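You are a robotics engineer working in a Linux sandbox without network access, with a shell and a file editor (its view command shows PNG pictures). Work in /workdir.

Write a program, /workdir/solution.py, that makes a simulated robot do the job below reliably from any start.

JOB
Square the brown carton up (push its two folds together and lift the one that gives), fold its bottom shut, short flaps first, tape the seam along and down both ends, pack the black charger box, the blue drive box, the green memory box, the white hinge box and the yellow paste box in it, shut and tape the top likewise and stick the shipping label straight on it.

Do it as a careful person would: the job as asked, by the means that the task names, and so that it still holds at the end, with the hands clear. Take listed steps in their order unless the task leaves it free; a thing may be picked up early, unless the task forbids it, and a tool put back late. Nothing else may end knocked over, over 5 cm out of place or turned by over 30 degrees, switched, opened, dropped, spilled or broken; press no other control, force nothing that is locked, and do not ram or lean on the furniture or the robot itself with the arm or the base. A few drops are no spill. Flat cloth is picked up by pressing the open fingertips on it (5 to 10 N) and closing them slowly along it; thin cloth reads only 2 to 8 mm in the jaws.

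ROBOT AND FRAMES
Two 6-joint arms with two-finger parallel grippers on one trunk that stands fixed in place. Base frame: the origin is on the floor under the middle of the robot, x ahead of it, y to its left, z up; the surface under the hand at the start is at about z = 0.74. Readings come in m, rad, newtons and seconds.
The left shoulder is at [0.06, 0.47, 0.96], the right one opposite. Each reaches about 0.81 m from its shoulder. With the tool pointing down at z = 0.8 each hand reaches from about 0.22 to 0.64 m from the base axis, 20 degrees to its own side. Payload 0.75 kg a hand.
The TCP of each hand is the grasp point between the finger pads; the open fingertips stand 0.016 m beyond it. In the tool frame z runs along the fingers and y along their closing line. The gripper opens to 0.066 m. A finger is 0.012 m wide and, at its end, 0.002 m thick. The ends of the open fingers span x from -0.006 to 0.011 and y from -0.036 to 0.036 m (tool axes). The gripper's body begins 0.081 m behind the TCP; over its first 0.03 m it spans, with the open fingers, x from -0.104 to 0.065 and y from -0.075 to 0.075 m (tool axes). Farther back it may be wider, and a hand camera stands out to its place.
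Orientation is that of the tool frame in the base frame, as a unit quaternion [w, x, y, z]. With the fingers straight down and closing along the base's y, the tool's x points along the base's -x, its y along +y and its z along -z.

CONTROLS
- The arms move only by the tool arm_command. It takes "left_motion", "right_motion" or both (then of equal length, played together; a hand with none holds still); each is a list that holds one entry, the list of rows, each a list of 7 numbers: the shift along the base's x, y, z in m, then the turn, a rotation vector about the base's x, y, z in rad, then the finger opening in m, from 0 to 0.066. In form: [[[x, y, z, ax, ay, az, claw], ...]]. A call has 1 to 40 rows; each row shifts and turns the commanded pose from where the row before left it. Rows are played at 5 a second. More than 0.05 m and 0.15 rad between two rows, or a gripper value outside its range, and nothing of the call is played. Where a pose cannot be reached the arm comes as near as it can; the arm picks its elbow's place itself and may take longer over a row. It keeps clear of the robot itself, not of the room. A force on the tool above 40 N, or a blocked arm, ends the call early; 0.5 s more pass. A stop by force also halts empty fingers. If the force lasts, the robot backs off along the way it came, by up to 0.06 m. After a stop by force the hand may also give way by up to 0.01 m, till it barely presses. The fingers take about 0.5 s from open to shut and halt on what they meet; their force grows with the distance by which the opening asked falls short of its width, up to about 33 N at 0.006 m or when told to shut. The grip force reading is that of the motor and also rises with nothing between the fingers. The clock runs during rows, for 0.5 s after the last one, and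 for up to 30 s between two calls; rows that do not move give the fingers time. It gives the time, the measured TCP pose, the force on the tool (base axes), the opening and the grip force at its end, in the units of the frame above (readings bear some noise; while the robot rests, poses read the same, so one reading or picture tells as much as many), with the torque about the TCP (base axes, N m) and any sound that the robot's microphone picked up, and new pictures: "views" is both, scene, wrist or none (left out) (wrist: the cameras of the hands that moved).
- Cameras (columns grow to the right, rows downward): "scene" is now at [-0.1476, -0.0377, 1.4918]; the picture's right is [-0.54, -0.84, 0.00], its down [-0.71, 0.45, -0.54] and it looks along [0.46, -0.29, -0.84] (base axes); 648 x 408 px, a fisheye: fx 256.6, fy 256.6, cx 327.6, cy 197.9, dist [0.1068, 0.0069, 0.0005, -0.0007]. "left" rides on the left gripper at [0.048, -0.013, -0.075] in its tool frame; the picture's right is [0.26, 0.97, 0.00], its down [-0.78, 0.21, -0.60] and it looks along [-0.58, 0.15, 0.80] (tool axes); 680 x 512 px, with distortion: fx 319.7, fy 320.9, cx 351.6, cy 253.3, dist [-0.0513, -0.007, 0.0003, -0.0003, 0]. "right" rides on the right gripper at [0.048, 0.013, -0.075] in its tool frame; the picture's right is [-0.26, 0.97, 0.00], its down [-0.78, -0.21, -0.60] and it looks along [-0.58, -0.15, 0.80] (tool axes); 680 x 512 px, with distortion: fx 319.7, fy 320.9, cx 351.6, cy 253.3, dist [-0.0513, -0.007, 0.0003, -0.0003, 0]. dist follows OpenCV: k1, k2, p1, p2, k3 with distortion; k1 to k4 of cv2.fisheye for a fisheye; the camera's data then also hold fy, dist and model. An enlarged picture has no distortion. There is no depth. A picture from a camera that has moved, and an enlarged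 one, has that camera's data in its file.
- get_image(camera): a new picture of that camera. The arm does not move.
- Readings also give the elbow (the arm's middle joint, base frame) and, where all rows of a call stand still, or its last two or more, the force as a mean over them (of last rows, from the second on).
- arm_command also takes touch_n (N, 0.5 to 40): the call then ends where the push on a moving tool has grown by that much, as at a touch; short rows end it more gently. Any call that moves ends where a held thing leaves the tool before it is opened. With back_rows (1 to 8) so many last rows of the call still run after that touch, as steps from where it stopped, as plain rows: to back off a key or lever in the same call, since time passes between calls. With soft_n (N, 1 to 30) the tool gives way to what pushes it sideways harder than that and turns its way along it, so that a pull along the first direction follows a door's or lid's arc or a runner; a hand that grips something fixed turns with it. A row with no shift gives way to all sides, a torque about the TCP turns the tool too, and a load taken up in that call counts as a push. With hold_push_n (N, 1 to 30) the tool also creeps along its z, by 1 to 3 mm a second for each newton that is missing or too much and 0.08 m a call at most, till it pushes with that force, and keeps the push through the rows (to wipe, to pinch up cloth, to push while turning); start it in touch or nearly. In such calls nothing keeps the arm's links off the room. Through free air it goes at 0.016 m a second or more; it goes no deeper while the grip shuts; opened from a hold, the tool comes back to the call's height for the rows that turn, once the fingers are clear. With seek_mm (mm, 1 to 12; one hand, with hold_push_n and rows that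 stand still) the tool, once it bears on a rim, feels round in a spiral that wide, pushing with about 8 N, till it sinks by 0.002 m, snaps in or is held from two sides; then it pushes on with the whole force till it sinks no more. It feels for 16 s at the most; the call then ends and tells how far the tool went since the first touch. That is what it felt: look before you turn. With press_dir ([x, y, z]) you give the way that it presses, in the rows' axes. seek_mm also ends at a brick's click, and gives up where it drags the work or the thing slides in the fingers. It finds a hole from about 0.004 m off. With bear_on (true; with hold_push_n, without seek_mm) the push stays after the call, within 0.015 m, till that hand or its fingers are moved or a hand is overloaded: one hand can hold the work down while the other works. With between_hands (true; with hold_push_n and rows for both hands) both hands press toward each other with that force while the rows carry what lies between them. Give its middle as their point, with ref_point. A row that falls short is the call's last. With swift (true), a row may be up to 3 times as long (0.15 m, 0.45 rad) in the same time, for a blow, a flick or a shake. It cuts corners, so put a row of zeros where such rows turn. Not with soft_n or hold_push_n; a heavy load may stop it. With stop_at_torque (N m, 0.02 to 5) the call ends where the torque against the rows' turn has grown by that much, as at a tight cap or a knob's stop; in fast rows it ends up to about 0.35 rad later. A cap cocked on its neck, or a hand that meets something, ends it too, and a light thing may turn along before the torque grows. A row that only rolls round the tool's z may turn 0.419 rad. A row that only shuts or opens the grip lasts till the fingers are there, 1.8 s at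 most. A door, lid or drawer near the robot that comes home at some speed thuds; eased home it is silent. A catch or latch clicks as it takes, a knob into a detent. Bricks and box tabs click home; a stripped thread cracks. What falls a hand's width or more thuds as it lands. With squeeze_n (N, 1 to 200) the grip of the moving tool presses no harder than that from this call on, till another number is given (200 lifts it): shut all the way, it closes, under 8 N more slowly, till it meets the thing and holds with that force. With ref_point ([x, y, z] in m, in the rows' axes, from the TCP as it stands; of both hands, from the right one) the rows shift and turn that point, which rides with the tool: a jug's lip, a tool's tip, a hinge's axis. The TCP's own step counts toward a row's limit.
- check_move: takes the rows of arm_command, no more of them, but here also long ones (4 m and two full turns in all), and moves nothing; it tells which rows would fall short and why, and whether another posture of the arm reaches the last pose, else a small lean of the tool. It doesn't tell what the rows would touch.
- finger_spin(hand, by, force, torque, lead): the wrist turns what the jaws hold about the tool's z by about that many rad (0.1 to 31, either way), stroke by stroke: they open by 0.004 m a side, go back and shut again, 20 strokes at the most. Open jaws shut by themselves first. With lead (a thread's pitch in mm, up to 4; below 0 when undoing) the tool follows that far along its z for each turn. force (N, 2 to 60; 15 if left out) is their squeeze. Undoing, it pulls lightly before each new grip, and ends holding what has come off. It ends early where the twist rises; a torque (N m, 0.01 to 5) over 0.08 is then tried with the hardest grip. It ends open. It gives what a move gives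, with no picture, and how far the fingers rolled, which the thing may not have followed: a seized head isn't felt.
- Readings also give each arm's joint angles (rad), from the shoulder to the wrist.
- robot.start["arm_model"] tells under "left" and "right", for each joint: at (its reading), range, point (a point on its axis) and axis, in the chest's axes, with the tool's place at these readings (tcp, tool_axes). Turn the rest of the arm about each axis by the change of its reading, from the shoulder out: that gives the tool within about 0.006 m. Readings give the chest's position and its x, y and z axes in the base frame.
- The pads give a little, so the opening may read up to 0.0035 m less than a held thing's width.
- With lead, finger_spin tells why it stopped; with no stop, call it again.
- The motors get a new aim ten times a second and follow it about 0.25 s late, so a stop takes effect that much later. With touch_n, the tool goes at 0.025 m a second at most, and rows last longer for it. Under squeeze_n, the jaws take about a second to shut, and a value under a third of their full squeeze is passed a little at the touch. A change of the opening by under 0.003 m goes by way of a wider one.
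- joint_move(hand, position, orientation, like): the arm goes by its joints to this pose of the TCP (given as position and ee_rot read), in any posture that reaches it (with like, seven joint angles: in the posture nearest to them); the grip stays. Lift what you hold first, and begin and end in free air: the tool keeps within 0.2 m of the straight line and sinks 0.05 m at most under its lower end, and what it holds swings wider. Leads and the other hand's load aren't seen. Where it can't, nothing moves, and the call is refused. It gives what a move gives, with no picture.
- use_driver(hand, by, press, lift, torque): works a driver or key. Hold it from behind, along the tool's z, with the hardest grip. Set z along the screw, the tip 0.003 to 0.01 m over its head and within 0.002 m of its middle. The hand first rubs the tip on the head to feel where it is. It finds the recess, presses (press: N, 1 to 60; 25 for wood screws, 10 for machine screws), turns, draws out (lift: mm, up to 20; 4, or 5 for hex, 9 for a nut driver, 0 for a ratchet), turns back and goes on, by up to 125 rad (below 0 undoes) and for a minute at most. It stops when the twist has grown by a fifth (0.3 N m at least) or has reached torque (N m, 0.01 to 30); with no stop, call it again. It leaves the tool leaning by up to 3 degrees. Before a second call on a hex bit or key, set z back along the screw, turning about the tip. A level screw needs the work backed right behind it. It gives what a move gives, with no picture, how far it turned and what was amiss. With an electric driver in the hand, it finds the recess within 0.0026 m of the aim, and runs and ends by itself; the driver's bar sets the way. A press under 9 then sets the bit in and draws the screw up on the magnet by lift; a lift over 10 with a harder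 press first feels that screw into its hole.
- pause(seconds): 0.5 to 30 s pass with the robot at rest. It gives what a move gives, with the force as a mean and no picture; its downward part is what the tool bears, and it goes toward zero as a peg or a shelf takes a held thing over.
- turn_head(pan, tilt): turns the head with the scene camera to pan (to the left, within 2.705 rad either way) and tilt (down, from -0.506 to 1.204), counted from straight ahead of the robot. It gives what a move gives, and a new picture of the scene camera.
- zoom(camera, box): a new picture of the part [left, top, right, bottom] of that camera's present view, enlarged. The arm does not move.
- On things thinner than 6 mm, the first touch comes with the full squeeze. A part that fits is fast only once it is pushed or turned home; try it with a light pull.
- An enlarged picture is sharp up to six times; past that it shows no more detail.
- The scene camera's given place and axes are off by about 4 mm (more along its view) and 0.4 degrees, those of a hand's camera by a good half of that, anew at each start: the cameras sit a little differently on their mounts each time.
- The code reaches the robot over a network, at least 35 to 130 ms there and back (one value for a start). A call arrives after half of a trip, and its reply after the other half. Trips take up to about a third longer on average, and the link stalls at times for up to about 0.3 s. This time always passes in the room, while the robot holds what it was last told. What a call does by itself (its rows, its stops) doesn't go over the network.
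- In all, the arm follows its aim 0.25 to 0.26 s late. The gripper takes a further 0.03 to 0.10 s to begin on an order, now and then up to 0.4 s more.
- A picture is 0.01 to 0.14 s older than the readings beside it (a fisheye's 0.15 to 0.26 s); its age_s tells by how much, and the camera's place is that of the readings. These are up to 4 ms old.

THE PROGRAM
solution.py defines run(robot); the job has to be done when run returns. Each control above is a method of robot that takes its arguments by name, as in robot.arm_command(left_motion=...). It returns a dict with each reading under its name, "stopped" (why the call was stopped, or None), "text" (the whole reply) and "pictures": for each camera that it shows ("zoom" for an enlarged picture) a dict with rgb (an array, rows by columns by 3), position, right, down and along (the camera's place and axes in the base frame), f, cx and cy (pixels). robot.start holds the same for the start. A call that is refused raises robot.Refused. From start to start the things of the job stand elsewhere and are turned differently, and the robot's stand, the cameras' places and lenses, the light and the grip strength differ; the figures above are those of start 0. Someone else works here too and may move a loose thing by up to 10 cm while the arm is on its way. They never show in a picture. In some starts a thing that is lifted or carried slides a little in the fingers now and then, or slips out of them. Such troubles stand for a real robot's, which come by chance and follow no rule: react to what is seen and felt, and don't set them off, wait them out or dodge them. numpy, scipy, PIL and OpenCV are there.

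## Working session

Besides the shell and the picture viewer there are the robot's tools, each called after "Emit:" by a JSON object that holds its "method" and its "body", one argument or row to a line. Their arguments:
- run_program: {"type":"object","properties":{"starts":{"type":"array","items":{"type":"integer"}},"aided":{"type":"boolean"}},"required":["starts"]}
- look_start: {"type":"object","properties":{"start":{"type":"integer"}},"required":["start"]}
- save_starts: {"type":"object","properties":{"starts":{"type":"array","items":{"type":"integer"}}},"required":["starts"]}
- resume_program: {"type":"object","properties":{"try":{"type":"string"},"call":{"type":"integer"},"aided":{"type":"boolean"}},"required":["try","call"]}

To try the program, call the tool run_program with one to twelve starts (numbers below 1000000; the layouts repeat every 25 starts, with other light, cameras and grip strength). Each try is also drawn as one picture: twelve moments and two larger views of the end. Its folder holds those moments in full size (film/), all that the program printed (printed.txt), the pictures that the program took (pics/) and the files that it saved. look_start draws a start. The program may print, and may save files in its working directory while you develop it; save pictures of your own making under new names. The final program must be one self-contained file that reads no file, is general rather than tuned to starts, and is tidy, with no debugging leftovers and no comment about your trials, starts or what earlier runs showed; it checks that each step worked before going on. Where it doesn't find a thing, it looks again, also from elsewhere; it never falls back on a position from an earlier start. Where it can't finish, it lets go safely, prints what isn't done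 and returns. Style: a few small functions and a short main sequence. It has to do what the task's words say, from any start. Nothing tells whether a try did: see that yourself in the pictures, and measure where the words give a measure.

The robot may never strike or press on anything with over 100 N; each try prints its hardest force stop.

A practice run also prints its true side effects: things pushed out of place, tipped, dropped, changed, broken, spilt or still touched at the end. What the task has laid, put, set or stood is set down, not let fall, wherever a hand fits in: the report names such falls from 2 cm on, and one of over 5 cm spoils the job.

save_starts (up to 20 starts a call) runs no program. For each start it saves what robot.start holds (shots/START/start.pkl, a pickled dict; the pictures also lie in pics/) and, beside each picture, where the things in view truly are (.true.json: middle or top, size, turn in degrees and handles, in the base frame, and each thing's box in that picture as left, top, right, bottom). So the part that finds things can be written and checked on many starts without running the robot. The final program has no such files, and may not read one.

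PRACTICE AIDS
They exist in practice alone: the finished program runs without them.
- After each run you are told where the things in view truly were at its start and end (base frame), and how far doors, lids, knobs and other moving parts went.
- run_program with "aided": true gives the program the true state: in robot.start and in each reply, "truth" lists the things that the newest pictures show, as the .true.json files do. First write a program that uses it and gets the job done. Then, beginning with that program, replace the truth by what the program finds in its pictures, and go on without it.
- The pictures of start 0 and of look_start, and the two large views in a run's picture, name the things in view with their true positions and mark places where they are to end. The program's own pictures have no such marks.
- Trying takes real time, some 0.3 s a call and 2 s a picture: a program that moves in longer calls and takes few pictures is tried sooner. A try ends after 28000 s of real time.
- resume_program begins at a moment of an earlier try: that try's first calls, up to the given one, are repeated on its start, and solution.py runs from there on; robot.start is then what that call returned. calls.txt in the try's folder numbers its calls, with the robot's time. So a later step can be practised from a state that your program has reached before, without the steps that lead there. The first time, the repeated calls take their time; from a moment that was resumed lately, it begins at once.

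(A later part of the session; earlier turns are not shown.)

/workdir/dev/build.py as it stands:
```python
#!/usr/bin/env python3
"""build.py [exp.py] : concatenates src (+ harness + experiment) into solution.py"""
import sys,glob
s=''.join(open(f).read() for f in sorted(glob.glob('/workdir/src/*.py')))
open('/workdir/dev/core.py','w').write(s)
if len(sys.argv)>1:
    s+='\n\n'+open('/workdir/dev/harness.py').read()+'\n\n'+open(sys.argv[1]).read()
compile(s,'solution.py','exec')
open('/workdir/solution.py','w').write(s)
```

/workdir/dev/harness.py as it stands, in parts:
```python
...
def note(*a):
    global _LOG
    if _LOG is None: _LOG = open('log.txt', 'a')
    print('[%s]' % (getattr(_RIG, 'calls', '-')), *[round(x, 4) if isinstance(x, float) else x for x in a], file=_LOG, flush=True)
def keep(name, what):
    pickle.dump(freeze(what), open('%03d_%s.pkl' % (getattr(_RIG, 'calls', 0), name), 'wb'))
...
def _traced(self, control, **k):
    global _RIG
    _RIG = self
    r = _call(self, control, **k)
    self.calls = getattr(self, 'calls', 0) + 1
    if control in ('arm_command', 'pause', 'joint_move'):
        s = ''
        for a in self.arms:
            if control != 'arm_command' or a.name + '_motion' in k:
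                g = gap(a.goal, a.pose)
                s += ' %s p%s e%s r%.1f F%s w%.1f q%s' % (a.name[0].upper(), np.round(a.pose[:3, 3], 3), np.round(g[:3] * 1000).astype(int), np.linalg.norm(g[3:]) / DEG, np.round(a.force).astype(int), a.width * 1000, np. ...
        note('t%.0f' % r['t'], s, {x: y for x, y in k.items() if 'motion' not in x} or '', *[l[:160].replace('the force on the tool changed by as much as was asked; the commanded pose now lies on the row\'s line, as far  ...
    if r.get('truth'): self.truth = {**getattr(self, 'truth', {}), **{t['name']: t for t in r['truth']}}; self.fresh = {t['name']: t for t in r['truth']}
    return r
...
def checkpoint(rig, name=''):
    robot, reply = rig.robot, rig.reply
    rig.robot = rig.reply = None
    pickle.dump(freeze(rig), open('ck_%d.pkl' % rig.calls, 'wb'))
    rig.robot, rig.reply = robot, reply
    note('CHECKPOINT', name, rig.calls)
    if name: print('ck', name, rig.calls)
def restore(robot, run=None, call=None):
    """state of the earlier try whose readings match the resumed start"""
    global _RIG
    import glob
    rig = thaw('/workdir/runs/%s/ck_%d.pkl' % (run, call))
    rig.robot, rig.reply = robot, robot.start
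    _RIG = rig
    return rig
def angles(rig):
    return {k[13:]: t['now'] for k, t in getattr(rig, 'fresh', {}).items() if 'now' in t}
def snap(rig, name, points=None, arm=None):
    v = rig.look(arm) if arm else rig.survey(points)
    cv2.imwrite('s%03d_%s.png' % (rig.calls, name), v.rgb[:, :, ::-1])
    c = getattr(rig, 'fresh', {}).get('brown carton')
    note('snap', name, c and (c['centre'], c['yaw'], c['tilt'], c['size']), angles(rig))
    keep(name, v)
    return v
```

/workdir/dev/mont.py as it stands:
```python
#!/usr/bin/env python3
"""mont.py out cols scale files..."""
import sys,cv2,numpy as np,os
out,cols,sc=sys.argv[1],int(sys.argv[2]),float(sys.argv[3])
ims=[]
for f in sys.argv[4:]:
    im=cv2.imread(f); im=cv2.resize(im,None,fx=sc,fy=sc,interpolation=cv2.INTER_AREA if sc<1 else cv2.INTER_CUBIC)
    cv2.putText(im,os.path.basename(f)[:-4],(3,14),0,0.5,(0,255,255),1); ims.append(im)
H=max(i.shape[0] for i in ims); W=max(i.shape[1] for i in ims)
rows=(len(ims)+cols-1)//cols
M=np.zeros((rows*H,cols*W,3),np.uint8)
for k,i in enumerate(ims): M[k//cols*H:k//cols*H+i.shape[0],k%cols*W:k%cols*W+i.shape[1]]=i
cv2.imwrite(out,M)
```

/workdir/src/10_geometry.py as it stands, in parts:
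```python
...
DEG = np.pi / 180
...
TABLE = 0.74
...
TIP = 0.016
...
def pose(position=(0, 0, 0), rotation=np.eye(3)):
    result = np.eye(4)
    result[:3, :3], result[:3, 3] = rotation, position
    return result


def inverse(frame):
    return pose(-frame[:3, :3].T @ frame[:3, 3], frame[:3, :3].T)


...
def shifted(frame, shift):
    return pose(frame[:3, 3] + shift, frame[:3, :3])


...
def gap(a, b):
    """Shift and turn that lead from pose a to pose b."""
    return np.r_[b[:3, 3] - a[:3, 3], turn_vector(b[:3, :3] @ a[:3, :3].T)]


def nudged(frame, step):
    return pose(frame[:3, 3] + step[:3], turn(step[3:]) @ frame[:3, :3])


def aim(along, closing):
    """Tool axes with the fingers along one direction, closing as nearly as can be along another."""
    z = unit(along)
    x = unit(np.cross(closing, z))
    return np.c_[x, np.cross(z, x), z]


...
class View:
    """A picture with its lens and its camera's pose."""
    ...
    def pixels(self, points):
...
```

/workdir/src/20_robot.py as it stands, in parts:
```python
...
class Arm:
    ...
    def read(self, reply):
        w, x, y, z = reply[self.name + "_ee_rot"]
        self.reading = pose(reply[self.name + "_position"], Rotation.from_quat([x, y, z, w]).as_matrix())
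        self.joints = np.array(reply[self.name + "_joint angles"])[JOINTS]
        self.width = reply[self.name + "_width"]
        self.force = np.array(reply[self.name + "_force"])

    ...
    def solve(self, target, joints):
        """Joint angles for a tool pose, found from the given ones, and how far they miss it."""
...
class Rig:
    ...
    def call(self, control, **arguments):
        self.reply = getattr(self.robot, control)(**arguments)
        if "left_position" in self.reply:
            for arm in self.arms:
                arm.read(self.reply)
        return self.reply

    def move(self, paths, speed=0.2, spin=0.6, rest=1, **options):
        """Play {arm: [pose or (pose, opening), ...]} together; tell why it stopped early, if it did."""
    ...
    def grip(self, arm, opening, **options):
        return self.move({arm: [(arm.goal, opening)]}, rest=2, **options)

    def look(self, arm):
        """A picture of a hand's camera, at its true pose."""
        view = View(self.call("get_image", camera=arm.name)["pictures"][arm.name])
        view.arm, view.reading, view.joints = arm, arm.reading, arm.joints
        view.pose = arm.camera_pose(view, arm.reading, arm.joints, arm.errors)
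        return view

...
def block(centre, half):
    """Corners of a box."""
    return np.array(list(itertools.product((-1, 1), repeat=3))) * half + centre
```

View /workdir/tmp/a.png

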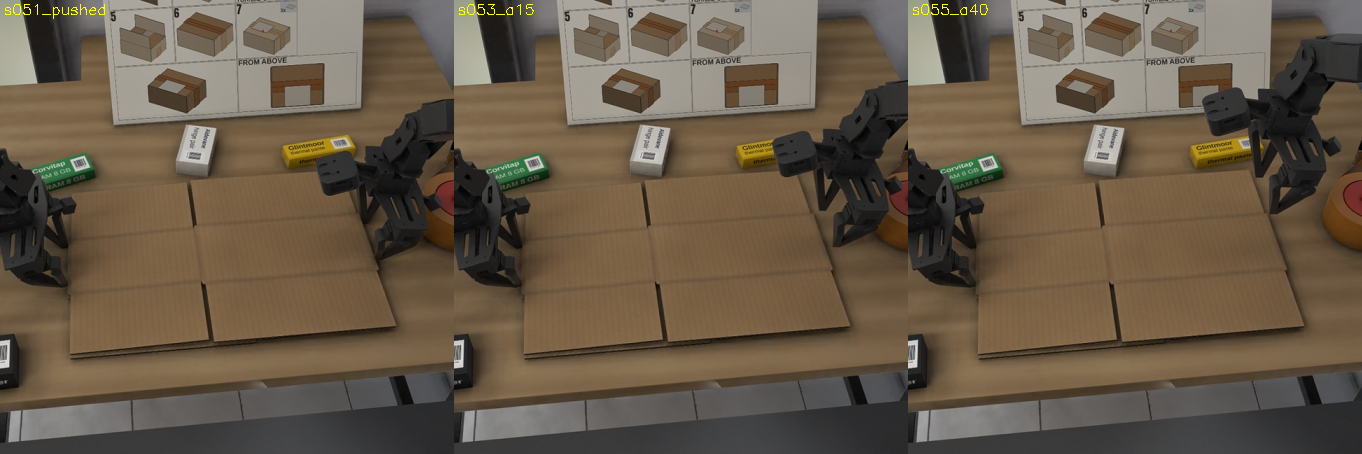

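```bash
cd /workdir; head -3 runs/008_start19/calls.txt; tail -1 runs/008_start19/calls.txt
python3 - <<'EOF'
s=open('/workdir/dev/harness.py').read()
s=s.replace("l[:160].replace('the force on the tool changed by as much as was asked; the commanded pose now lies on the row\\'s line, as far along as the tool got','touch')","l.replace('the force on the tool changed by as much as was asked','touch').replace('; the commanded pose now lies on the row\\'s line, as far along as the tool got','')[:200]")
s=s.replace("return {k[13:]: t['now']","return {''.join(w[0] for w in k[13:].split()): int(t['now'])")
open('/workdir/dev/harness.py','w').write(s)
EOF
cat > dev/e.py <<'EOF'
def run(robot):
    rig=restore(robot,'008_start19',51); L,R=rig.arms
    ALL=block([0.45,-0.1,0.82],[0.14,0.24,0.08])
    for k in range(3):
        rig.move({R:[shifted(R.goal,0.006*Y)]},speed=0.02,rest=3)
        note(L.force,L.pose[:3,3])
    T0=R.goal
    for a0,a1 in((0,15),(15,40),(40,70),(70,90),(90,110)):
        rig.move({R:[shifted(T0,0.18*np.array([0,1-np.cos(a*DEG),np.sin(a*DEG)])) for a in np.linspace(a0,a1,6)[1:]]},speed=0.05)
        snap(rig,'a%d'%a1,ALL)
        checkpoint(rig)
    rig.move({R:[shifted(R.goal,[0,-0.15,0.02])]},speed=0.05)
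    snap(rig,'free',ALL)
EOF
dev/build.py dev/e.py
```

```text
1 1.0 s arm_command
2 4.5 s arm_command
3 4.6 s get_image
63 106.6 s zoom
```

Emit:
{"method": "resume_program", "body": {
  "try": "008_start19",
  "call": 51,
  "aided": true
}}

```text
start 19: the program ran to its end; ended at 112 s after 15 calls; force stops 0; side effects: sp carton left is still touched; picture: runs/009_start19/film.png
truly, at the start (base frame, m): brown carton middle [0.46, -0.025, 0.742], turned -90.0 degrees; black charger box middle [0.313, 0.214, 0.758], turned -87.0 degrees; brown carton inside top [0.415, -0.025, 0.833], turned -90.0 degrees; blue drive box middle [0.425, 0.274, 0.751], turned 50.0 degrees; green memory box middle [0.642, 0.118, 0.749], turned -72.0 degrees; white hinge box middle [0.668, -0.095, 0.754], turned 164.0 degrees; yellow paste box middle [0.648, -0.287, 0.751], turned -82.0 degrees; shipping label middle [0.558, 0.25, 0.815], turned -90.0 degrees; brown carton back bottom flap middle [0.364, -0.205, 0.752], turned to 0.0 degrees (shut 90.0, open 0.0); label feeder middle [0.581, 0.25, 0.777], turned -90.0 degrees; brown carton back wall middle [0.46, -0.205, 0.752], turned to 178.0 degrees (shut 90.0, open 0.0); brown carton front bottom flap middle [0.364, -0.025, 0.742], turned to 0.0 degrees (shut 90.0, open 0.0); brown carton left bottom flap middle [0.368, 0.005, 0.749], turned to 0.0 degrees (shut 90.0, open 0.0); lithium cell middle [0.396, 0.393, 0.755], turned 90.0 degrees; lithium cell middle [0.434, 0.393, 0.755], turned -90.0 degrees; brown carton left wall middle [0.46, 0.005, 0.749], turned to 2.0 degrees (shut 90.0, open 0.0)
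truly, at the end (base frame, m): brown carton middle [0.462, -0.014, 0.742], turned -89.0 degrees; black charger box middle [0.313, 0.214, 0.758], turned -87.0 degrees; brown carton inside top [0.417, -0.015, 0.834], turned -89.0 degrees; blue drive box middle [0.425, 0.274, 0.751], turned 50.0 degrees; green memory box middle [0.642, 0.118, 0.749], turned -72.0 degrees; white hinge box middle [0.668, -0.095, 0.754], turned 164.0 degrees; yellow paste box middle [0.648, -0.287, 0.751], turned -82.0 degrees; shipping label middle [0.558, 0.25, 0.815], turned -90.0 degrees; brown carton left wall middle [0.461, 0.016, 0.749], turned to 2.0 degrees (shut 90.0, open 0.0); brown carton left top flap middle [0.554, 0.017, 0.749], turned to 0.1 degrees (shut 90.0, open 0.0); brown carton left bottom flap middle [0.369, 0.015, 0.749], turned to 0.1 degrees (shut 90.0, open 0.0); brown carton front top flap middle [0.558, -0.013, 0.742], turned to 0.2 degrees (shut 90.0, open 0.0); brown carton front bottom flap middle [0.365, -0.015, 0.742], turned to -0.1 degrees (shut 90.0, open 0.0); label feeder middle [0.581, 0.25, 0.777], turned -90.0 degrees; brown carton back wall middle [0.464, -0.194, 0.752], turned to 178.0 degrees (shut 90.0, open 0.0); brown carton back top flap middle [0.561, -0.193, 0.751], turned to 0.2 degrees (shut 90.0, open 0.0)
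truly, parts that move: brown carton back bottom flap turns from 90 (shut) to 0 (open) degrees: 0 at the start, 0 to 0.3 on the way, 0.3 at the end; brown carton back wall turns from 90 (shut) to 0 (open) degrees: 178 at the start, 178 to 178 on the way, 178 at the end; brown carton front bottom flap turns from 90 (shut) to 0 (open) degrees: 0 at the start, -0.1 to 0 on the way, -0.1 at the end; brown carton left bottom flap turns from 90 (shut) to 0 (open) degrees: 0 at the start, 0 to 0.1 on the way, 0.1 at the end; brown carton left wall turns from 90 (shut) to 0 (open) degrees: 2 at the start, 2 to 2 on the way, 2 at the end; brown carton left top flap turns from 90 (shut) to 0 (open) degrees: 0 at the start, 0 to 0.1 on the way, 0.1 at the end; brown carton back top flap turns from 90 (shut) to 0 (open) degrees: 0 at the start, 0 to 0.2 on the way, 0.2 at the end; brown carton front top flap turns from 90 (shut) to 0 (open) degrees: 0 at the start, 0 to 0.2 on the way, 0.2 at the end
```

```bash
cd /workdir; cat > dev/last.sh <<'EOF'
#!/bin/bash
# last.sh [cols scale] : log and montage of snaps of the newest run
cd /workdir; d=$(ls -d runs/* | tail -1); echo $d
grep -v CHECKPOINT $d/log.txt | cut -c1-${W:-230} | tail -n ${N:-40}
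ls $d/s[0-9]*.png >/dev/null 2>&1 && dev/mont.py tmp/a.png ${1:-3} ${2:-0.7} $d/s[0-9]*.png
EOF
chmod +x dev/last.sh; dev/last.sh
```

```text
runs/009_start19
[52] t90  R p[ 0.462 -0.326  0.756] e[ 2 -5  1] r0.7 F[-1 -1  1] w66.1 q[ 0.3  0.6  1.8  0.3  0.7 -1.4] 
[52] [-1.9  1.2 -0.4] [0.46  0.116 0.756]
[53] t92  R p[ 0.461 -0.324  0.756] e[  2 -10   1] r0.9 F[-4 -4  1] w66.1 q[ 0.3  0.6  1.8  0.3  0.7 -1.4] 
[53] [-0.6  1.9  0.6] [0.462 0.117 0.756]
[54] t93  R p[ 0.461 -0.323  0.756] e[  2 -14   1] r1.0 F[-4 -6  3] w66.1 q[ 0.3  0.6  1.8  0.3  0.7 -1.4] 
[54] [-0.5  3.1  1.4] [0.463 0.119 0.756]
[55] t95  R p[ 0.459 -0.318  0.791] e[ -1 -15 -11] r2.8 F[ 0 -5 -3] w66.1 q[ 0.3  0.5  1.8  0.3  0.8 -1.3] 
[56] snap a15 ([0.463, -0.01, 0.752], -91.0, 4, [0.24, 0.101, 0.004]) {'lw': 2, 'bw': 178, 'ltf': 0, 'rbf': 0, 'lbf': 0, 'btf': 0, 'bbf': 0}
[57] t98  R p[ 0.46  -0.27   0.859] e[  0  -3 -12] r1.9 F[-1 -1 -3] w66.1 q[ 0.4  0.4  1.7  0.3  1.  -1.2] 
[58] snap a40 ([0.462, -0.013, 0.742], -89.0, 0, [0.24, 0.101, 0.004]) {'lw': 2, 'bw': 178, 'ltf': 0, 'lbf': 0, 'rbf': 0, 'ftf': 0, 'bbf': 0, 'btf': 0}
[59] t101  R p[ 0.464 -0.192  0.923] e[ 4 -2 -2] r0.9 F[-5 -4 -1] w66.1 q[ 0.5  0.5  1.4  0.2  1.2 -1. ] 
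[60] snap a70 ([0.462, -0.013, 0.742], -89.0, 0, [0.24, 0.101, 0.004]) {'lw': 2, 'ltf': 0, 'lbf': 0, 'ftf': 0, 'fbf': 0, 'bw': 178, 'btf': 0}
[61] t104  R p[ 0.465 -0.132  0.934] e[ 6 -3 -2] r1.0 F[-5 -4 -1] w66.1 q[ 0.6  0.6  1.1  0.2  1.3 -0.9] 
[62] snap a90 ([0.462, -0.014, 0.742], -89.0, 0, [0.24, 0.101, 0.004]) {'lw': 2, 'ltf': 0, 'lbf': 0, 'ftf': 0, 'fbf': 0, 'bw': 178, 'btf': 0}
[63] t107  R p[ 0.465 -0.07   0.921] e[ 6 -3 -4] r0.8 F[-6 -6 -2] w66.1 q[ 0.7  0.8  0.9  0.2  1.4 -0.8] 
[64] snap a110 ([0.462, -0.014, 0.742], -89.0, 0, [0.24, 0.101, 0.004]) {'lw': 2, 'ltf': 0, 'lbf': 0, 'ftf': 0, 'fbf': 0, 'bw': 178, 'btf': 0}
[65] t112  R p[ 0.465 -0.213  0.936] e[ 6  4 -8] r1.5 F[5 3 1] w66.1 q[ 0.5  0.4  1.4  0.2  1.3 -1. ] 
[66] snap free ([0.462, -0.014, 0.742], -89.0, 0, [0.24, 0.101, 0.004]) {'lw': 2, 'ltf': 0, 'lbf': 0, 'ftf': 0, 'fbf': 0, 'bw': 178, 'btf': 0}
```

View /workdir/tmp/a.png

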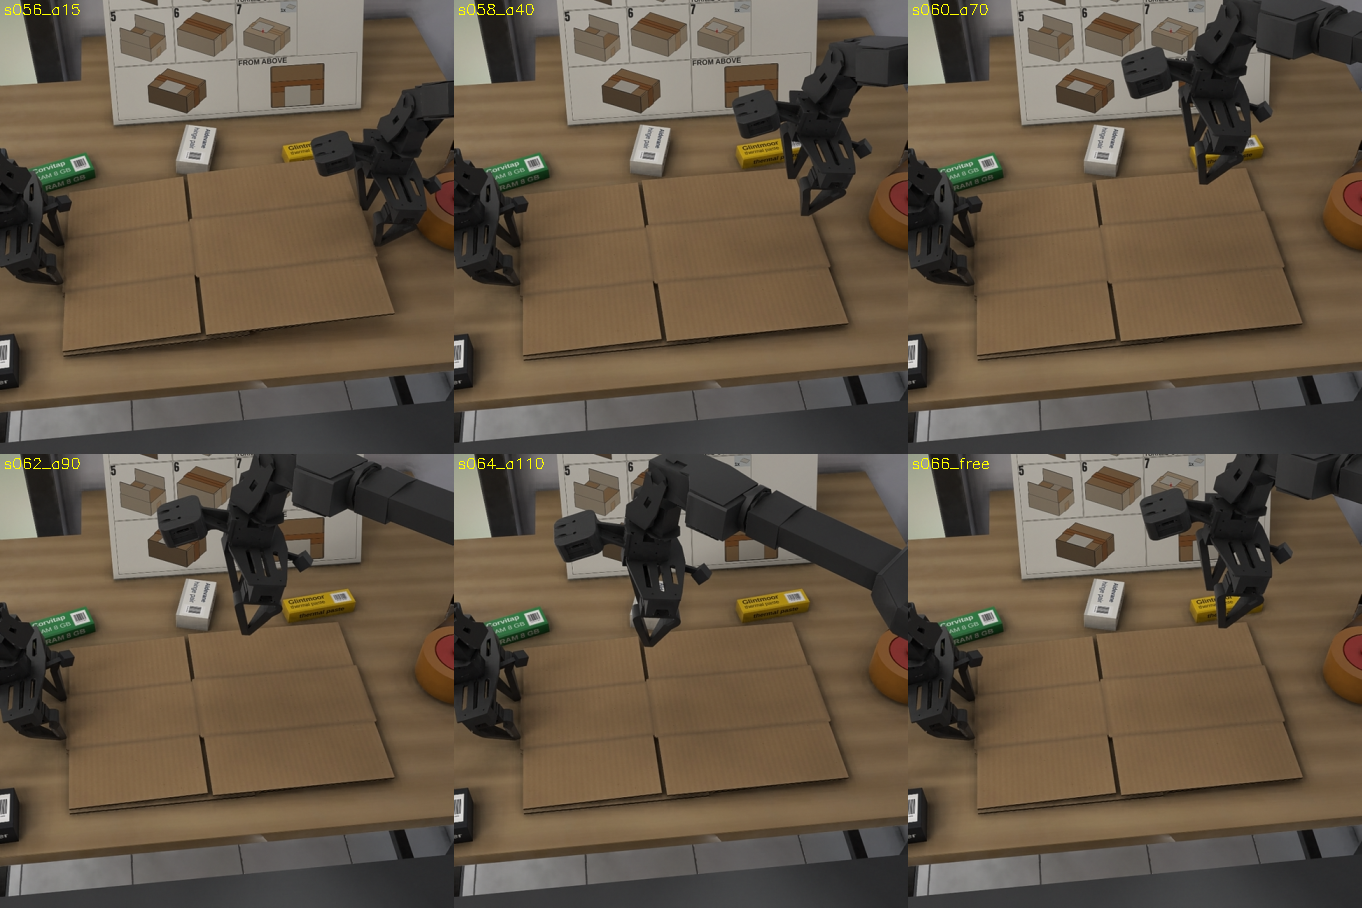

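```bash
cd /workdir; cat > dev/e.py <<'EOF'
def run(robot):
    rig=restore(robot,'007_start19',43); L,R=rig.arms
    c=np.array([0.46,-0.025,TABLE]); ALL=block([0.45,-0.1,0.82],[0.14,0.24,0.08])
    aL=aim([0.0,-0.4,-1],-X); aR=aim([0,0.4,-1],-X)
    def tip(p,ax): return pose(np.array(p)-TIP*ax[:,2],ax)
    l0=c+[0,0.135,0.0]; r0=c+[0,-0.318,0.0]
    rig.move({L:[tip(l0+0.15*Z,aL),tip(l0+0.02*Z,aL)],R:[tip(r0+0.15*Z,aR),tip(r0+0.02*Z,aR)]},rest=3)
    for arm,p,ax in((L,l0,aL),(R,r0,aR)):
        rig.move({arm:[tip(p-0.015*Z,ax)]},speed=0.02,touch_n=4)
    rig.move({L:[shifted(L.goal,-0.02*Y)],R:[shifted(R.goal,0.02*Y)]},speed=0.03)
    checkpoint(rig,'touch')
    for k in range(4):
        rig.move({L:[shifted(L.goal,-0.01*Y)],R:[shifted(R.goal,0.01*Y)]},speed=0.02,rest=2)
        snap(rig,'p%d'%k,ALL)
        checkpoint(rig)
    for k in range(2):
        rig.move({R:[shifted(R.goal,0.025*Z)]},speed=0.03)
        snap(rig,'l%d'%k,ALL)
        checkpoint(rig)
EOF
dev/build.py dev/e.py
```

```text
(no output)
```

Emit:
{"method": "resume_program", "body": {
  "try": "007_start19",
  "call": 43,
  "aided": true
}}

```text
start 19: the program ran to its end; ended at 95 s after 16 calls; force stops 0; side effects: sp carton right is still touched; sp carton back is still touched; sp carton left is still touched; picture: runs/010_start19/film.png
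truly, at the start (base frame, m): brown carton middle [0.46, -0.025, 0.742], turned -90.0 degrees; black charger box middle [0.313, 0.214, 0.758], turned -87.0 degrees; brown carton inside top [0.415, -0.025, 0.833], turned -90.0 degrees; blue drive box middle [0.425, 0.274, 0.751], turned 50.0 degrees; green memory box middle [0.642, 0.118, 0.749], turned -72.0 degrees; white hinge box middle [0.668, -0.095, 0.754], turned 164.0 degrees; yellow paste box middle [0.648, -0.287, 0.751], turned -82.0 degrees; shipping label middle [0.558, 0.25, 0.815], turned -90.0 degrees; brown carton back bottom flap middle [0.364, -0.205, 0.752], turned to 0.0 degrees (shut 90.0, open 0.0); label feeder middle [0.581, 0.25, 0.777], turned -90.0 degrees; brown carton back wall middle [0.46, -0.205, 0.752], turned to 178.0 degrees (shut 90.0, open 0.0); brown carton front bottom flap middle [0.364, -0.025, 0.742], turned to 0.0 degrees (shut 90.0, open 0.0); brown carton left bottom flap middle [0.368, 0.005, 0.749], turned to 0.0 degrees (shut 90.0, open 0.0); lithium cell middle [0.396, 0.393, 0.755], turned 90.0 degrees; lithium cell middle [0.434, 0.393, 0.755], turned -90.0 degrees; brown carton left wall middle [0.46, 0.005, 0.749], turned to 2.0 degrees (shut 90.0, open 0.0)
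truly, at the end (base frame, m): brown carton middle [0.482, -0.032, 0.753], turned -92.0 degrees; black charger box middle [0.313, 0.214, 0.758], turned -87.0 degrees; brown carton inside top [0.438, -0.021, 0.844], turned -92.0 degrees; blue drive box middle [0.425, 0.274, 0.751], turned 50.0 degrees; green memory box middle [0.642, 0.118, 0.749], turned -72.0 degrees; white hinge box middle [0.668, -0.095, 0.754], turned 164.0 degrees; yellow paste box middle [0.648, -0.287, 0.751], turned -82.0 degrees; shipping label middle [0.558, 0.25, 0.815], turned -90.0 degrees; brown carton right wall middle [0.473, -0.241, 0.775], turned to 2.0 degrees (shut 90.0, open 0.0); brown carton left wall middle [0.484, -0.001, 0.757], turned to 2.0 degrees (shut 90.0, open 0.0); red tape gun middle [0.454, -0.466, 0.769], turned 10.0 degrees; brown carton back wall middle [0.475, -0.21, 0.779], turned to 178.0 degrees (shut 90.0, open 0.0); brown carton right top flap middle [0.566, -0.244, 0.775], turned to -0.0 degrees (shut 90.0, open 0.0); brown carton left top flap middle [0.576, -0.005, 0.757], turned to 0.0 degrees (shut 90.0, open 0.0); brown carton right bottom flap middle [0.381, -0.236, 0.775], turned to -0.0 degrees (shut 90.0, open 0.0); brown carton left bottom flap middle [0.391, 0.003, 0.757], turned to 0.0 degrees (shut 90.0, open 0.0)
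truly, parts that move: brown carton back bottom flap turns from 90 (shut) to 0 (open) degrees: 0 at the start, 0 to 0 on the way, 0 at the end; brown carton back wall turns from 90 (shut) to 0 (open) degrees: 178 at the start, 178 to 178 on the way, 178 at the end; brown carton front bottom flap turns from 90 (shut) to 0 (open) degrees: 0 at the start, 0 to 0 on the way, 0 at the end; brown carton left bottom flap turns from 90 (shut) to 0 (open) degrees: 0 at the start, 0 to 0 on the way, 0 at the end; brown carton left wall turns from 90 (shut) to 0 (open) degrees: 2 at the start, 2 to 2 on the way, 2 at the end; brown carton left top flap turns from 90 (shut) to 0 (open) degrees: 0 at the start, 0 to 0 on the way, 0 at the end; brown carton back top flap turns from 90 (shut) to 0 (open) degrees: 0 at the start, 0 to 0 on the way, 0 at the end; brown carton front top flap turns from 90 (shut) to 0 (open) degrees: 0 at the start, 0 to 0 on the way, 0 at the end
ck touch 47
```

```bash
cd /workdir; dev/last.sh
```

```text
runs/010_start19
[44] t77  L p[0.461 0.119 0.778] e[1 3 3] r1.9 F[1 0 1] w65.8 q[0.6 0.7 1.5 0.5 0.8 2. ] R p[ 0.459 -0.353  0.781] e[-1 -4  6] r1.4 F[2 0 2] w66.1 q[ 0.1  0.5  1.9  0.6  0.8 -1.8] 
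[45] t79  L p[0.46  0.12  0.753] e[ 0  4 14] r1.8 F[-2  2  1] w65.7 q[0.6 0.8 1.5 0.5 0.7 1.9] {'touch_n': 4} stopped in row 9 (left hand): touch
[46] t82  R p[ 0.458 -0.353  0.756] e[-2 -4 16] r1.6 F[-2  0  2] w66.0 q[ 0.1  0.6  1.9  0.7  0.7 -1.9] {'touch_n': 4} stopped in row 9 (right hand): touch
[47] t84  L p[0.463 0.103 0.758] e[3 7 5] r1.6 F[-6  5  4] w65.8 q[0.6 0.8 1.4 0.5 0.7 2. ] R p[ 0.457 -0.339  0.756] e[ -2 -10   0] r1.4 F[-4 -2  1] w66.1 q[ 0.1  0.6  1.9  0.7  0.7 -1.8] 
[48] t85  L p[0.467 0.101 0.757] e[ 7 15  4] r2.2 F[-8 12  8] w65.8 q[0.6 0.8 1.4 0.5 0.8 2. ] R p[ 0.459 -0.34   0.756] e[  0 -21   0] r1.3 F[-3 -8  2] w66.0 q[ 0.1  0.6  1.9  0.7  0.7 -1.8] 
[49] snap p0 ([0.464, -0.028, 0.742], -90.0, 0, [0.24, 0.101, 0.004]) {'lw': 2, 'bw': 178, 'ltf': 0, 'rbf': 0, 'lbf': 0, 'btf': 0, 'ftf': 0}
[50] t87  L p[0.472 0.1   0.757] e[12 24  4] r2.9 F[-9 18 11] w65.8 q[0.6 0.8 1.3 0.4 0.8 2. ] R p[ 0.461 -0.341  0.755] e[  2 -32   0] r1.7 F[ -6 -14   5] w66.0 q[ 0.1  0.6  1.9  0.7  0.7 -1.8] 
[51] snap p1 ([0.469, -0.03, 0.742], -91.0, 0, [0.24, 0.101, 0.004]) {'lw': 2, 'bw': 178, 'ltf': 0, 'rbf': 0, 'lbf': 0, 'btf': 0, 'ftf': 0}
[52] t89  L p[0.479 0.099 0.757] e[19 33  4] r3.3 F[-10  22  14] w65.8 q[0.6 0.8 1.3 0.4 0.8 2. ] R p[ 0.464 -0.342  0.755] e[  5 -43   0] r2.2 F[ -8 -18   8] w65.7 q[ 0.1  0.6  1.9  0.6  0.7 -1.8] 
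[53] snap p2 ([0.475, -0.031, 0.742], -91.0, 0, [0.24, 0.101, 0.004]) {'lw': 2, 'bw': 178, 'ltf': 0, 'rbf': 0, 'lbf': 0, 'btf': 0, 'ftf': 0}
[54] t91  L p[0.487 0.098 0.757] e[27 42  4] r4.0 F[-11  25  16] w65.8 q[0.6 0.9 1.3 0.4 0.8 2.1] R p[ 0.467 -0.342  0.755] e[  8 -53   0] r3.1 F[-11 -23  11] w65.7 q[ 0.1  0.6  1.8  0.6  0.7 -1.8] 
[55] snap p3 ([0.481, -0.032, 0.742], -92.0, 0, [0.24, 0.101, 0.004]) {'lw': 2, 'bw': 178, 'ltf': 0, 'rbf': 0, 'lbf': 0, 'btf': 0, 'bbf': 0}
[56] t93  R p[ 0.467 -0.342  0.767] e[  7 -53 -14] r3.5 F[  0 -20  -3] w65.8 q[ 0.1  0.6  1.8  0.6  0.7 -1.7] 
[57] snap l0 ([0.482, -0.032, 0.745], -92.0, 2, [0.24, 0.101, 0.004]) {'lw': 2, 'bw': 178, 'ltf': 0, 'rbf': 0, 'lbf': 0, 'btf': 0, 'ftf': 0}
[58] t95  R p[ 0.467 -0.341  0.793] e[  8 -52 -13] r3.7 F[ -1 -19  -2] w65.8 q[ 0.1  0.5  1.8  0.6  0.8 -1.7] 
[59] snap l1 ([0.482, -0.032, 0.753], -92.0, 5, [0.24, 0.101, 0.004]) {'lw': 2, 'bw': 178, 'ltf': 0, 'rbf': 0, 'lbf': 0, 'btf': 0, 'ftf': 0}
```

View /workdir/tmp/a.png

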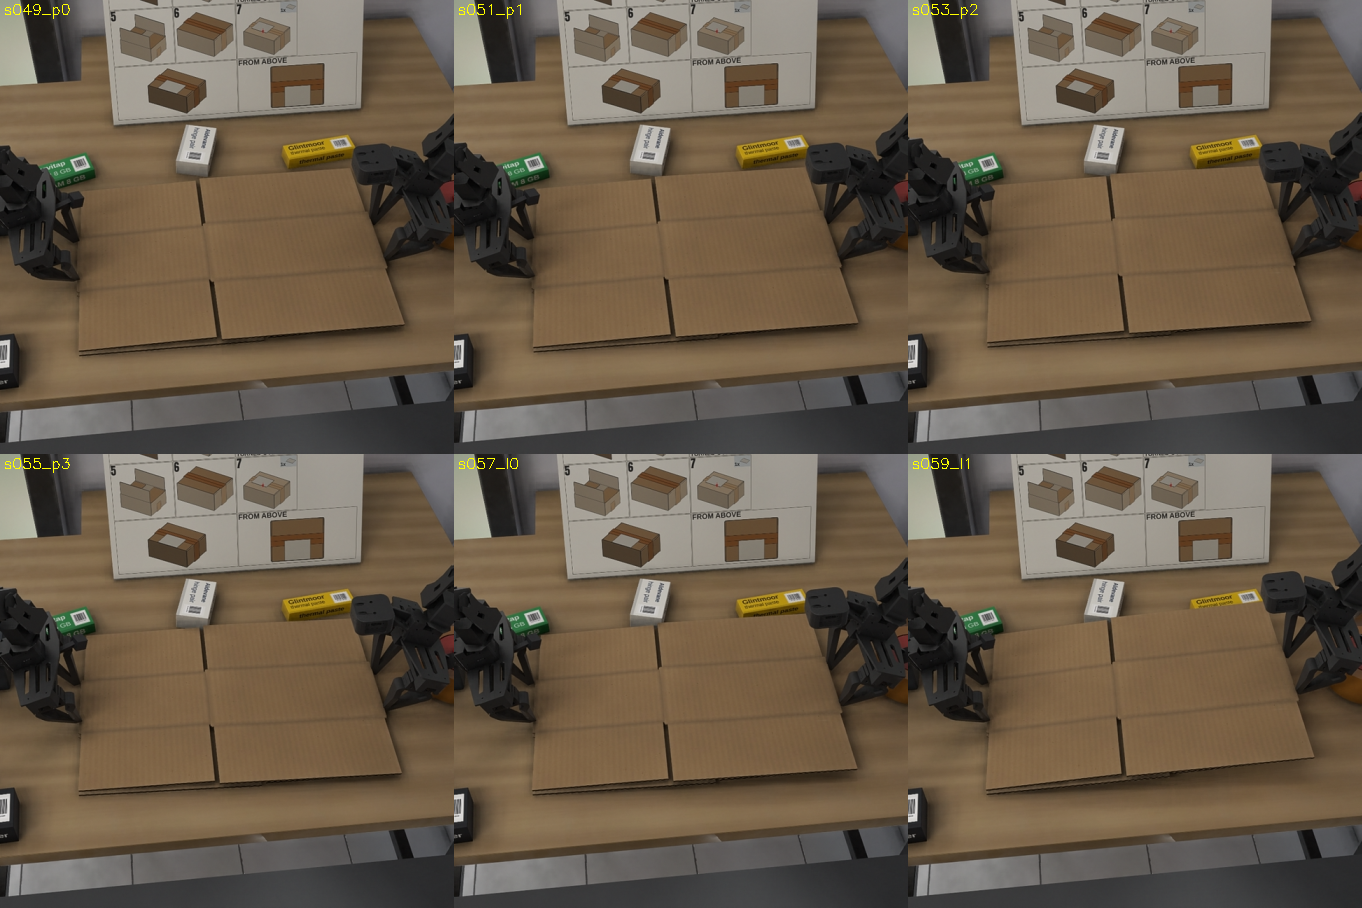

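```bash
cd /workdir
python3 - <<'EOF'
s=open('/workdir/dev/harness.py').read()
s=s.replace("        s = ''\n","        s = ''\n        with open('raw.pkl','ab') as f: pickle.dump([(self.calls,a.name,a.command,a.reading,a.joints,a.force,r[a.name+'_wrist_torque'],r['stopped'],list(k)) for a in self.arms],f)\n")
s+='''def wzoom(rig, arm, name, point, half=60):
    v = rig.look(arm); u = v.pixels(np.array(point, float))
    z = View(rig.call('zoom', camera=arm.name, box=[int(max(0,u[0]-half)), int(max(0,u[1]-half)), int(min(680,u[0]+half)), int(min(512,u[1]+half))])['pictures']['zoom'])
    z.pose = v.pose @ inverse(v.told) @ z.told
    cv2.imwrite('s%03d_%s.png' % (rig.calls, name), z.rgb[:, :, ::-1]); keep(name, z)
def tip(p,ax): return pose(np.array(p)-TIP*ax[:,2],ax)
'''
open('/workdir/dev/harness.py','w').write(s)
EOF
cat > dev/e.py <<'EOF'
def run(robot):
    rig=restore(robot,'010_start19',47); L,R=rig.arms
    ALL=block([0.45,-0.1,0.82],[0.14,0.24,0.08])
    wzoom(rig,R,'R',R.pose[:3,3]+[0.01,0.01,-0.01],130)
    wzoom(rig,L,'L',L.pose[:3,3]+[0.01,-0.01,-0.01],130)
    snap(rig,'lf',block([0.39,0.085,0.75],[0.025]*3))
    snap(rig,'rf',block([0.39,-0.32,0.75],[0.025]*3))
    snap(rig,'mid',block([0.34,-0.11,0.75],[0.03]*3))
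    home={a:a.pose[:3,3]+0.001*Z for a in rig.arms}
    def push(dy,dz=0):
        home[R]=home[R]+dz*Z
        rig.move({a:[shifted(a.goal,(home[a]-a.pose[:3,3])*[1,0,1]-a.side*dy*Y)] for a in rig.arms},speed=0.03,rest=2)
    for k in range(4): push(0.011)
    push(0.005,0.01); push(0.005,0.02); 
    snap(rig,'p',ALL); checkpoint(rig)
EOF
dev/build.py dev/e.py
```

```text
(no output)
```

Emit:
{"method": "resume_program", "body": {
  "try": "010_start19",
  "call": 47,
  "aided": true
}}

```text
start 19: the program ran to its end; ended at 94 s after 14 calls; force stops 0; side effects: sp carton right is still touched; sp carton back is still touched; sp carton left is still touched; picture: runs/011_start19/film.png
truly, at the start (base frame, m): brown carton middle [0.46, -0.025, 0.742], turned -90.0 degrees; black charger box middle [0.313, 0.214, 0.758], turned -87.0 degrees; brown carton inside top [0.415, -0.025, 0.833], turned -90.0 degrees; blue drive box middle [0.425, 0.274, 0.751], turned 50.0 degrees; green memory box middle [0.642, 0.118, 0.749], turned -72.0 degrees; white hinge box middle [0.668, -0.095, 0.754], turned 164.0 degrees; yellow paste box middle [0.648, -0.287, 0.751], turned -82.0 degrees; shipping label middle [0.558, 0.25, 0.815], turned -90.0 degrees; brown carton back bottom flap middle [0.364, -0.205, 0.752], turned to 0.0 degrees (shut 90.0, open 0.0); label feeder middle [0.581, 0.25, 0.777], turned -90.0 degrees; brown carton back wall middle [0.46, -0.205, 0.752], turned to 178.0 degrees (shut 90.0, open 0.0); brown carton front bottom flap middle [0.364, -0.025, 0.742], turned to 0.0 degrees (shut 90.0, open 0.0); brown carton left bottom flap middle [0.368, 0.005, 0.749], turned to 0.0 degrees (shut 90.0, open 0.0);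 lithium cell middle [0.396, 0.393, 0.755], turned 90.0 degrees; lithium cell middle [0.434, 0.393, 0.755], turned -90.0 degrees; brown carton left wall middle [0.46, 0.005, 0.749], turned to 2.0 degrees (shut 90.0, open 0.0)
truly, at the end (base frame, m): brown carton middle [0.467, -0.027, 0.75], turned -92.0 degrees; black charger box middle [0.313, 0.214, 0.758], turned -87.0 degrees; brown carton inside top [0.422, -0.019, 0.841], turned -92.0 degrees; blue drive box middle [0.425, 0.274, 0.751], turned 50.0 degrees; green memory box middle [0.642, 0.118, 0.749], turned -72.0 degrees; white hinge box middle [0.668, -0.095, 0.754], turned 164.0 degrees; yellow paste box middle [0.648, -0.287, 0.751], turned -82.0 degrees; shipping label middle [0.558, 0.25, 0.815], turned -90.0 degrees; brown carton left wall middle [0.468, 0.004, 0.755], turned to 2.0 degrees (shut 90.0, open 0.0); brown carton right wall middle [0.461, -0.236, 0.768], turned to 2.0 degrees (shut 90.0, open 0.0); red tape gun middle [0.454, -0.466, 0.769], turned 10.0 degrees; brown carton back wall middle [0.462, -0.206, 0.773], turned to 178.0 degrees (shut 90.0, open 0.0); brown carton left top flap middle [0.56, 0.001, 0.755], turned to 0.0 degrees (shut 90.0, open 0.0); brown carton right top flap middle [0.553, -0.239, 0.768], turned to -0.0 degrees (shut 90.0, open 0.0); brown carton right bottom flap middle [0.369, -0.234, 0.768], turned to -0.0 degrees (shut 90.0, open 0.0); brown carton left bottom flap middle [0.375, 0.006, 0.755], turned to 0.0 degrees (shut 90.0, open 0.0)
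truly, parts that move: brown carton back bottom flap turns from 90 (shut) to 0 (open) degrees: 0 at the start, 0 to 0 on the way, 0 at the end; brown carton back wall turns from 90 (shut) to 0 (open) degrees: 178 at the start, 178 to 178 on the way, 178 at the end; brown carton front bottom flap turns from 90 (shut) to 0 (open) degrees: 0 at the start, 0 to 0 on the way, 0 at the end; brown carton left bottom flap turns from 90 (shut) to 0 (open) degrees: 0 at the start, 0 to 0 on the way, 0 at the end; brown carton left wall turns from 90 (shut) to 0 (open) degrees: 2 at the start, 2 to 2 on the way, 2 at the end; brown carton left top flap turns from 90 (shut) to 0 (open) degrees: 0 at the start, 0 to 0 on the way, 0 at the end; brown carton back top flap turns from 90 (shut) to 0 (open) degrees: 0 at the start, 0 to 0 on the way, 0 at the end; brown carton front top flap turns from 90 (shut) to 0 (open) degrees: 0 at the start, 0 to 0 on the way, 0 at the end
```

```bash
cd /workdir; dev/last.sh 3 0.8
```

```text
runs/011_start19
[52] snap lf ([0.461, -0.027, 0.742], -90.0, 0, [0.24, 0.101, 0.004]) {'rw': 2, 'lw': 2, 'bw': 178, 'rtf': 0, 'ltf': 0, 'rbf': 0, 'lbf': 0}
[53] snap rf ([0.461, -0.027, 0.742], -90.0, 0, [0.24, 0.101, 0.004]) {'rw': 2, 'lw': 2, 'bw': 178, 'rtf': 0, 'ltf': 0, 'rbf': 0, 'lbf': 0}
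[54] snap mid ([0.461, -0.027, 0.742], -90.0, 0, [0.24, 0.101, 0.004]) {'rw': 2, 'lw': 2, 'bw': 178, 'rtf': 0, 'ltf': 0, 'rbf': 0, 'lbf': 0}
[55] t86  L p[0.467 0.1   0.758] e[ 7 15  4] r2.4 F[-7 10  7] w65.8 q[0.6 0.8 1.4 0.5 0.8 2. ] R p[ 0.459 -0.341  0.756] e[  0 -23  -1] r1.3 F[-4 -8  1] w66.1 q[ 0.1  0.6  1.9  0.7  0.7 -1.8] 
[56] t87  L p[0.471 0.099 0.758] e[16 25  3] r3.1 F[-6 14  7] w65.8 q[0.6 0.8 1.4 0.4 0.8 2. ] R p[ 0.461 -0.341  0.755] e[  4 -34  -3] r1.8 F[ -3 -14   5] w65.5 q[ 0.1  0.6  1.9  0.7  0.7 -1.8] 
[57] t89  L p[0.472 0.096 0.76 ] e[25 33  4] r3.8 F[-3 15  8] w65.7 q[0.6 0.8 1.3 0.4 0.8 2.1] R p[ 0.462 -0.339  0.756] e[  9 -43  -4] r2.6 F[  0 -17   3] w65.8 q[ 0.1  0.6  1.9  0.7  0.7 -1.8] 
[58] t90  L p[0.472 0.096 0.76 ] e[35 44  5] r4.6 F[-5 21 14] w65.8 q[0.6 0.8 1.3 0.4 0.8 2.1] R p[ 0.462 -0.339  0.756] e[ 14 -54  -5] r3.2 F[  1 -22   3] w65.8 q[ 0.1  0.6  1.9  0.7  0.7 -1.8] 
[59] t92  L p[0.472 0.096 0.76 ] e[44 49  6] r5.0 F[ 4 18 15] w65.6 q[0.6 0.8 1.4 0.4 0.7 2.1] R p[ 0.457 -0.339  0.761] e[ 14 -59 -11] r3.5 F[  5 -22  -4] w66.1 q[ 0.1  0.6  1.9  0.6  0.7 -1.7] 
[60] t94  L p[0.472 0.097 0.76 ] e[53 55  8] r5.7 F[ 4 21 16] w65.5 q[0.6 0.8 1.4 0.4 0.7 2.1] R p[ 0.456 -0.337  0.785] e[ 13 -62 -13] r4.3 F[  3 -24   0] w66.2 q[ 0.1  0.5  1.9  0.6  0.7 -1.7] 
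[61] snap p ([0.467, -0.027, 0.75], -92.0, 4, [0.24, 0.101, 0.004]) {'lw': 2, 'rw': 2, 'bw': 178, 'ltf': 0, 'rtf': 0, 'rbf': 0, 'lbf': 0}
```

View /workdir/tmp/a.png

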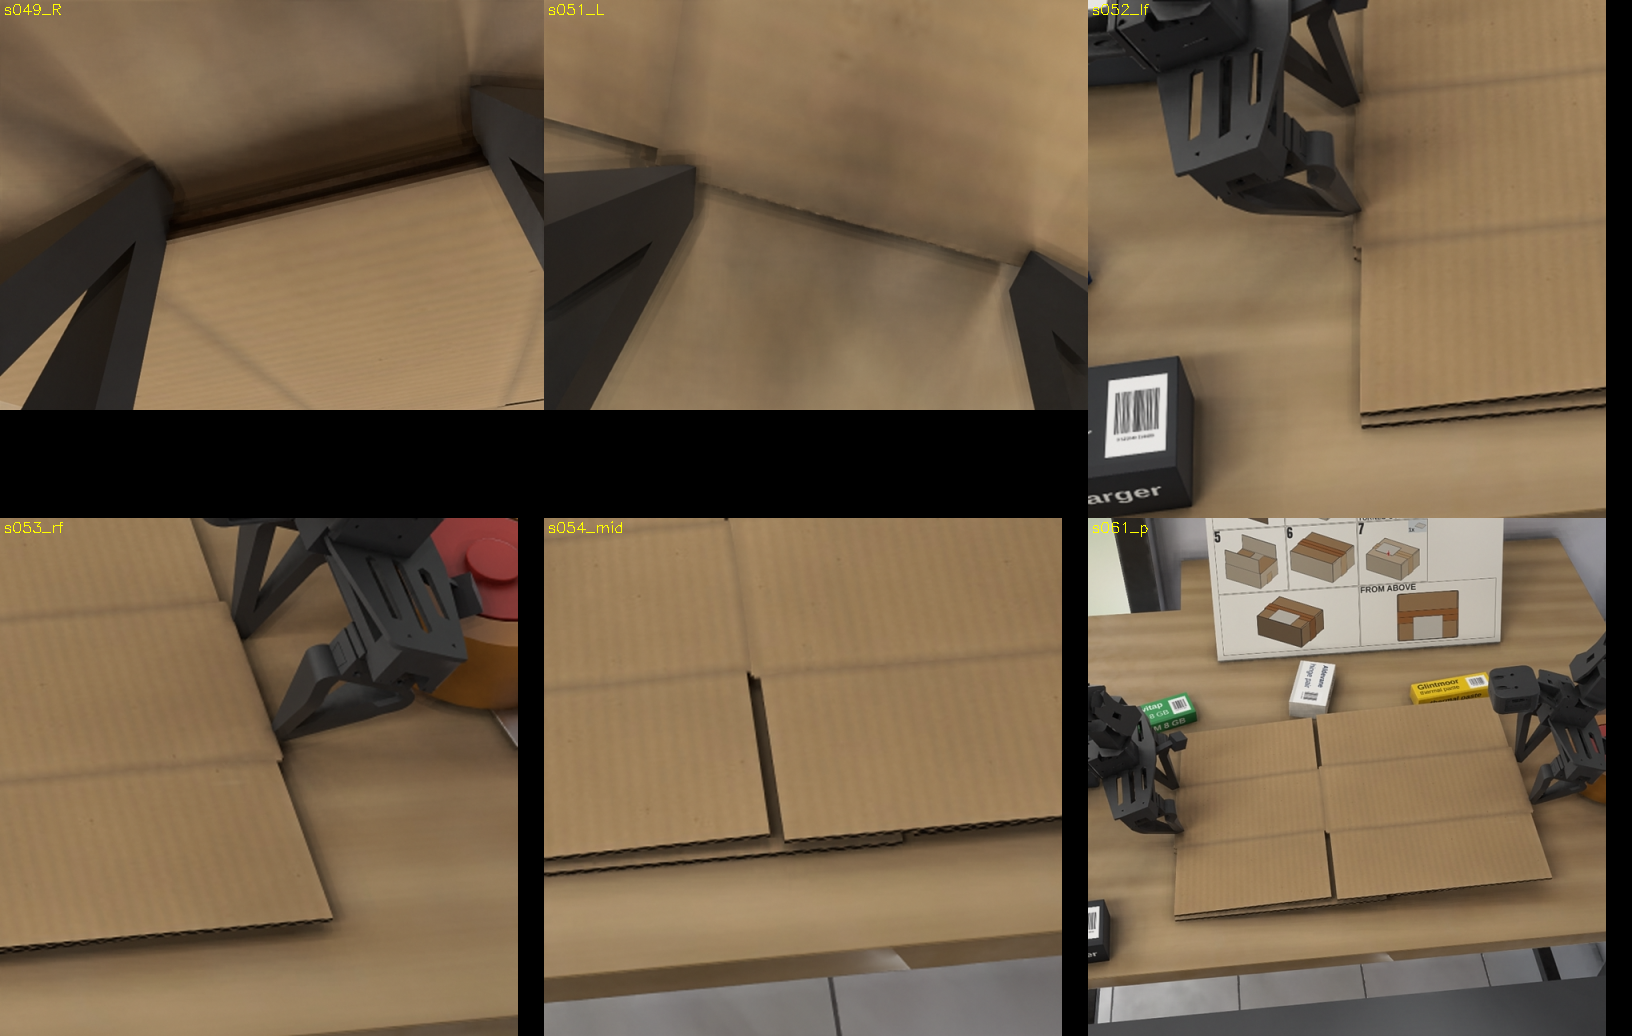

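```bash
cd /workdir
cat > dev/e.py <<'EOF'
def run(robot):
    rig=restore(robot,'007_start19',43); L,R=rig.arms
    c=np.array([0.46,-0.025,TABLE]); ALL=block([0.45,-0.1,0.82],[0.14,0.24,0.08])
    aL=aim([1,0,-1],Z); aR=aim([0,0.7,-1],Z)
    l0=c+[-0.155,-0.04,0]; r0=c+[0,-0.315,0]
    TL,TR=tip(l0+0.1*Z,aL),tip(r0+0.1*Z,aR)
    for arm,T in((L,TL),(R,TR)):
        note(arm.solve(T,np.array([0.7,0.3,1.7,0,1.0,0.0])))
    rig.move({L:[(TL,0),tip(l0+0.015*Z,aL)],R:[(TR,0),tip(r0+0.015*Z,aR)]},rest=3)
    for arm,p,ax in((L,l0,aL),(R,r0,aR)):
        rig.move({arm:[tip(p-0.015*Z,ax)]},speed=0.02,touch_n=3)
    zl=L.pose[2,3]
    def settle(arm,T):
        for k in range(3):
            rig.move({arm:[nudged(arm.goal,gap(arm.pose,T))]},rest=2)
    T=tip(l0,aL); T[2,3]=zl+0.0055
    settle(L,T)
    rig.move({L:[shifted(L.goal,0.027*X)]},speed=0.02,rest=2)
    snap(rig,'in',block(l0+[0.02,0,0.02],[0.04]*3))
    checkpoint(rig,'in')
    rig.grip(L,0.025)
    snap(rig,'spread',ALL)
    rig.grip(L,0.0)
    snap(rig,'shut',ALL)
    rig.move({L:[shifted(L.goal,-0.012*Z)]},speed=0.02)
    rig.move({R:[shifted(R.goal,0.025*Y)]},speed=0.02)
    T0=R.goal
    for a0,a1 in((0,15),(15,40)):
        rig.move({R:[shifted(T0,0.18*np.array([0,1-np.cos(a*DEG),np.sin(a*DEG)])) for a in np.linspace(a0,a1,6)[1:]]},speed=0.05)
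        snap(rig,'a%d'%a1,ALL)
        checkpoint(rig)
EOF
dev/build.py dev/e.py
```

```text
(no output)
```

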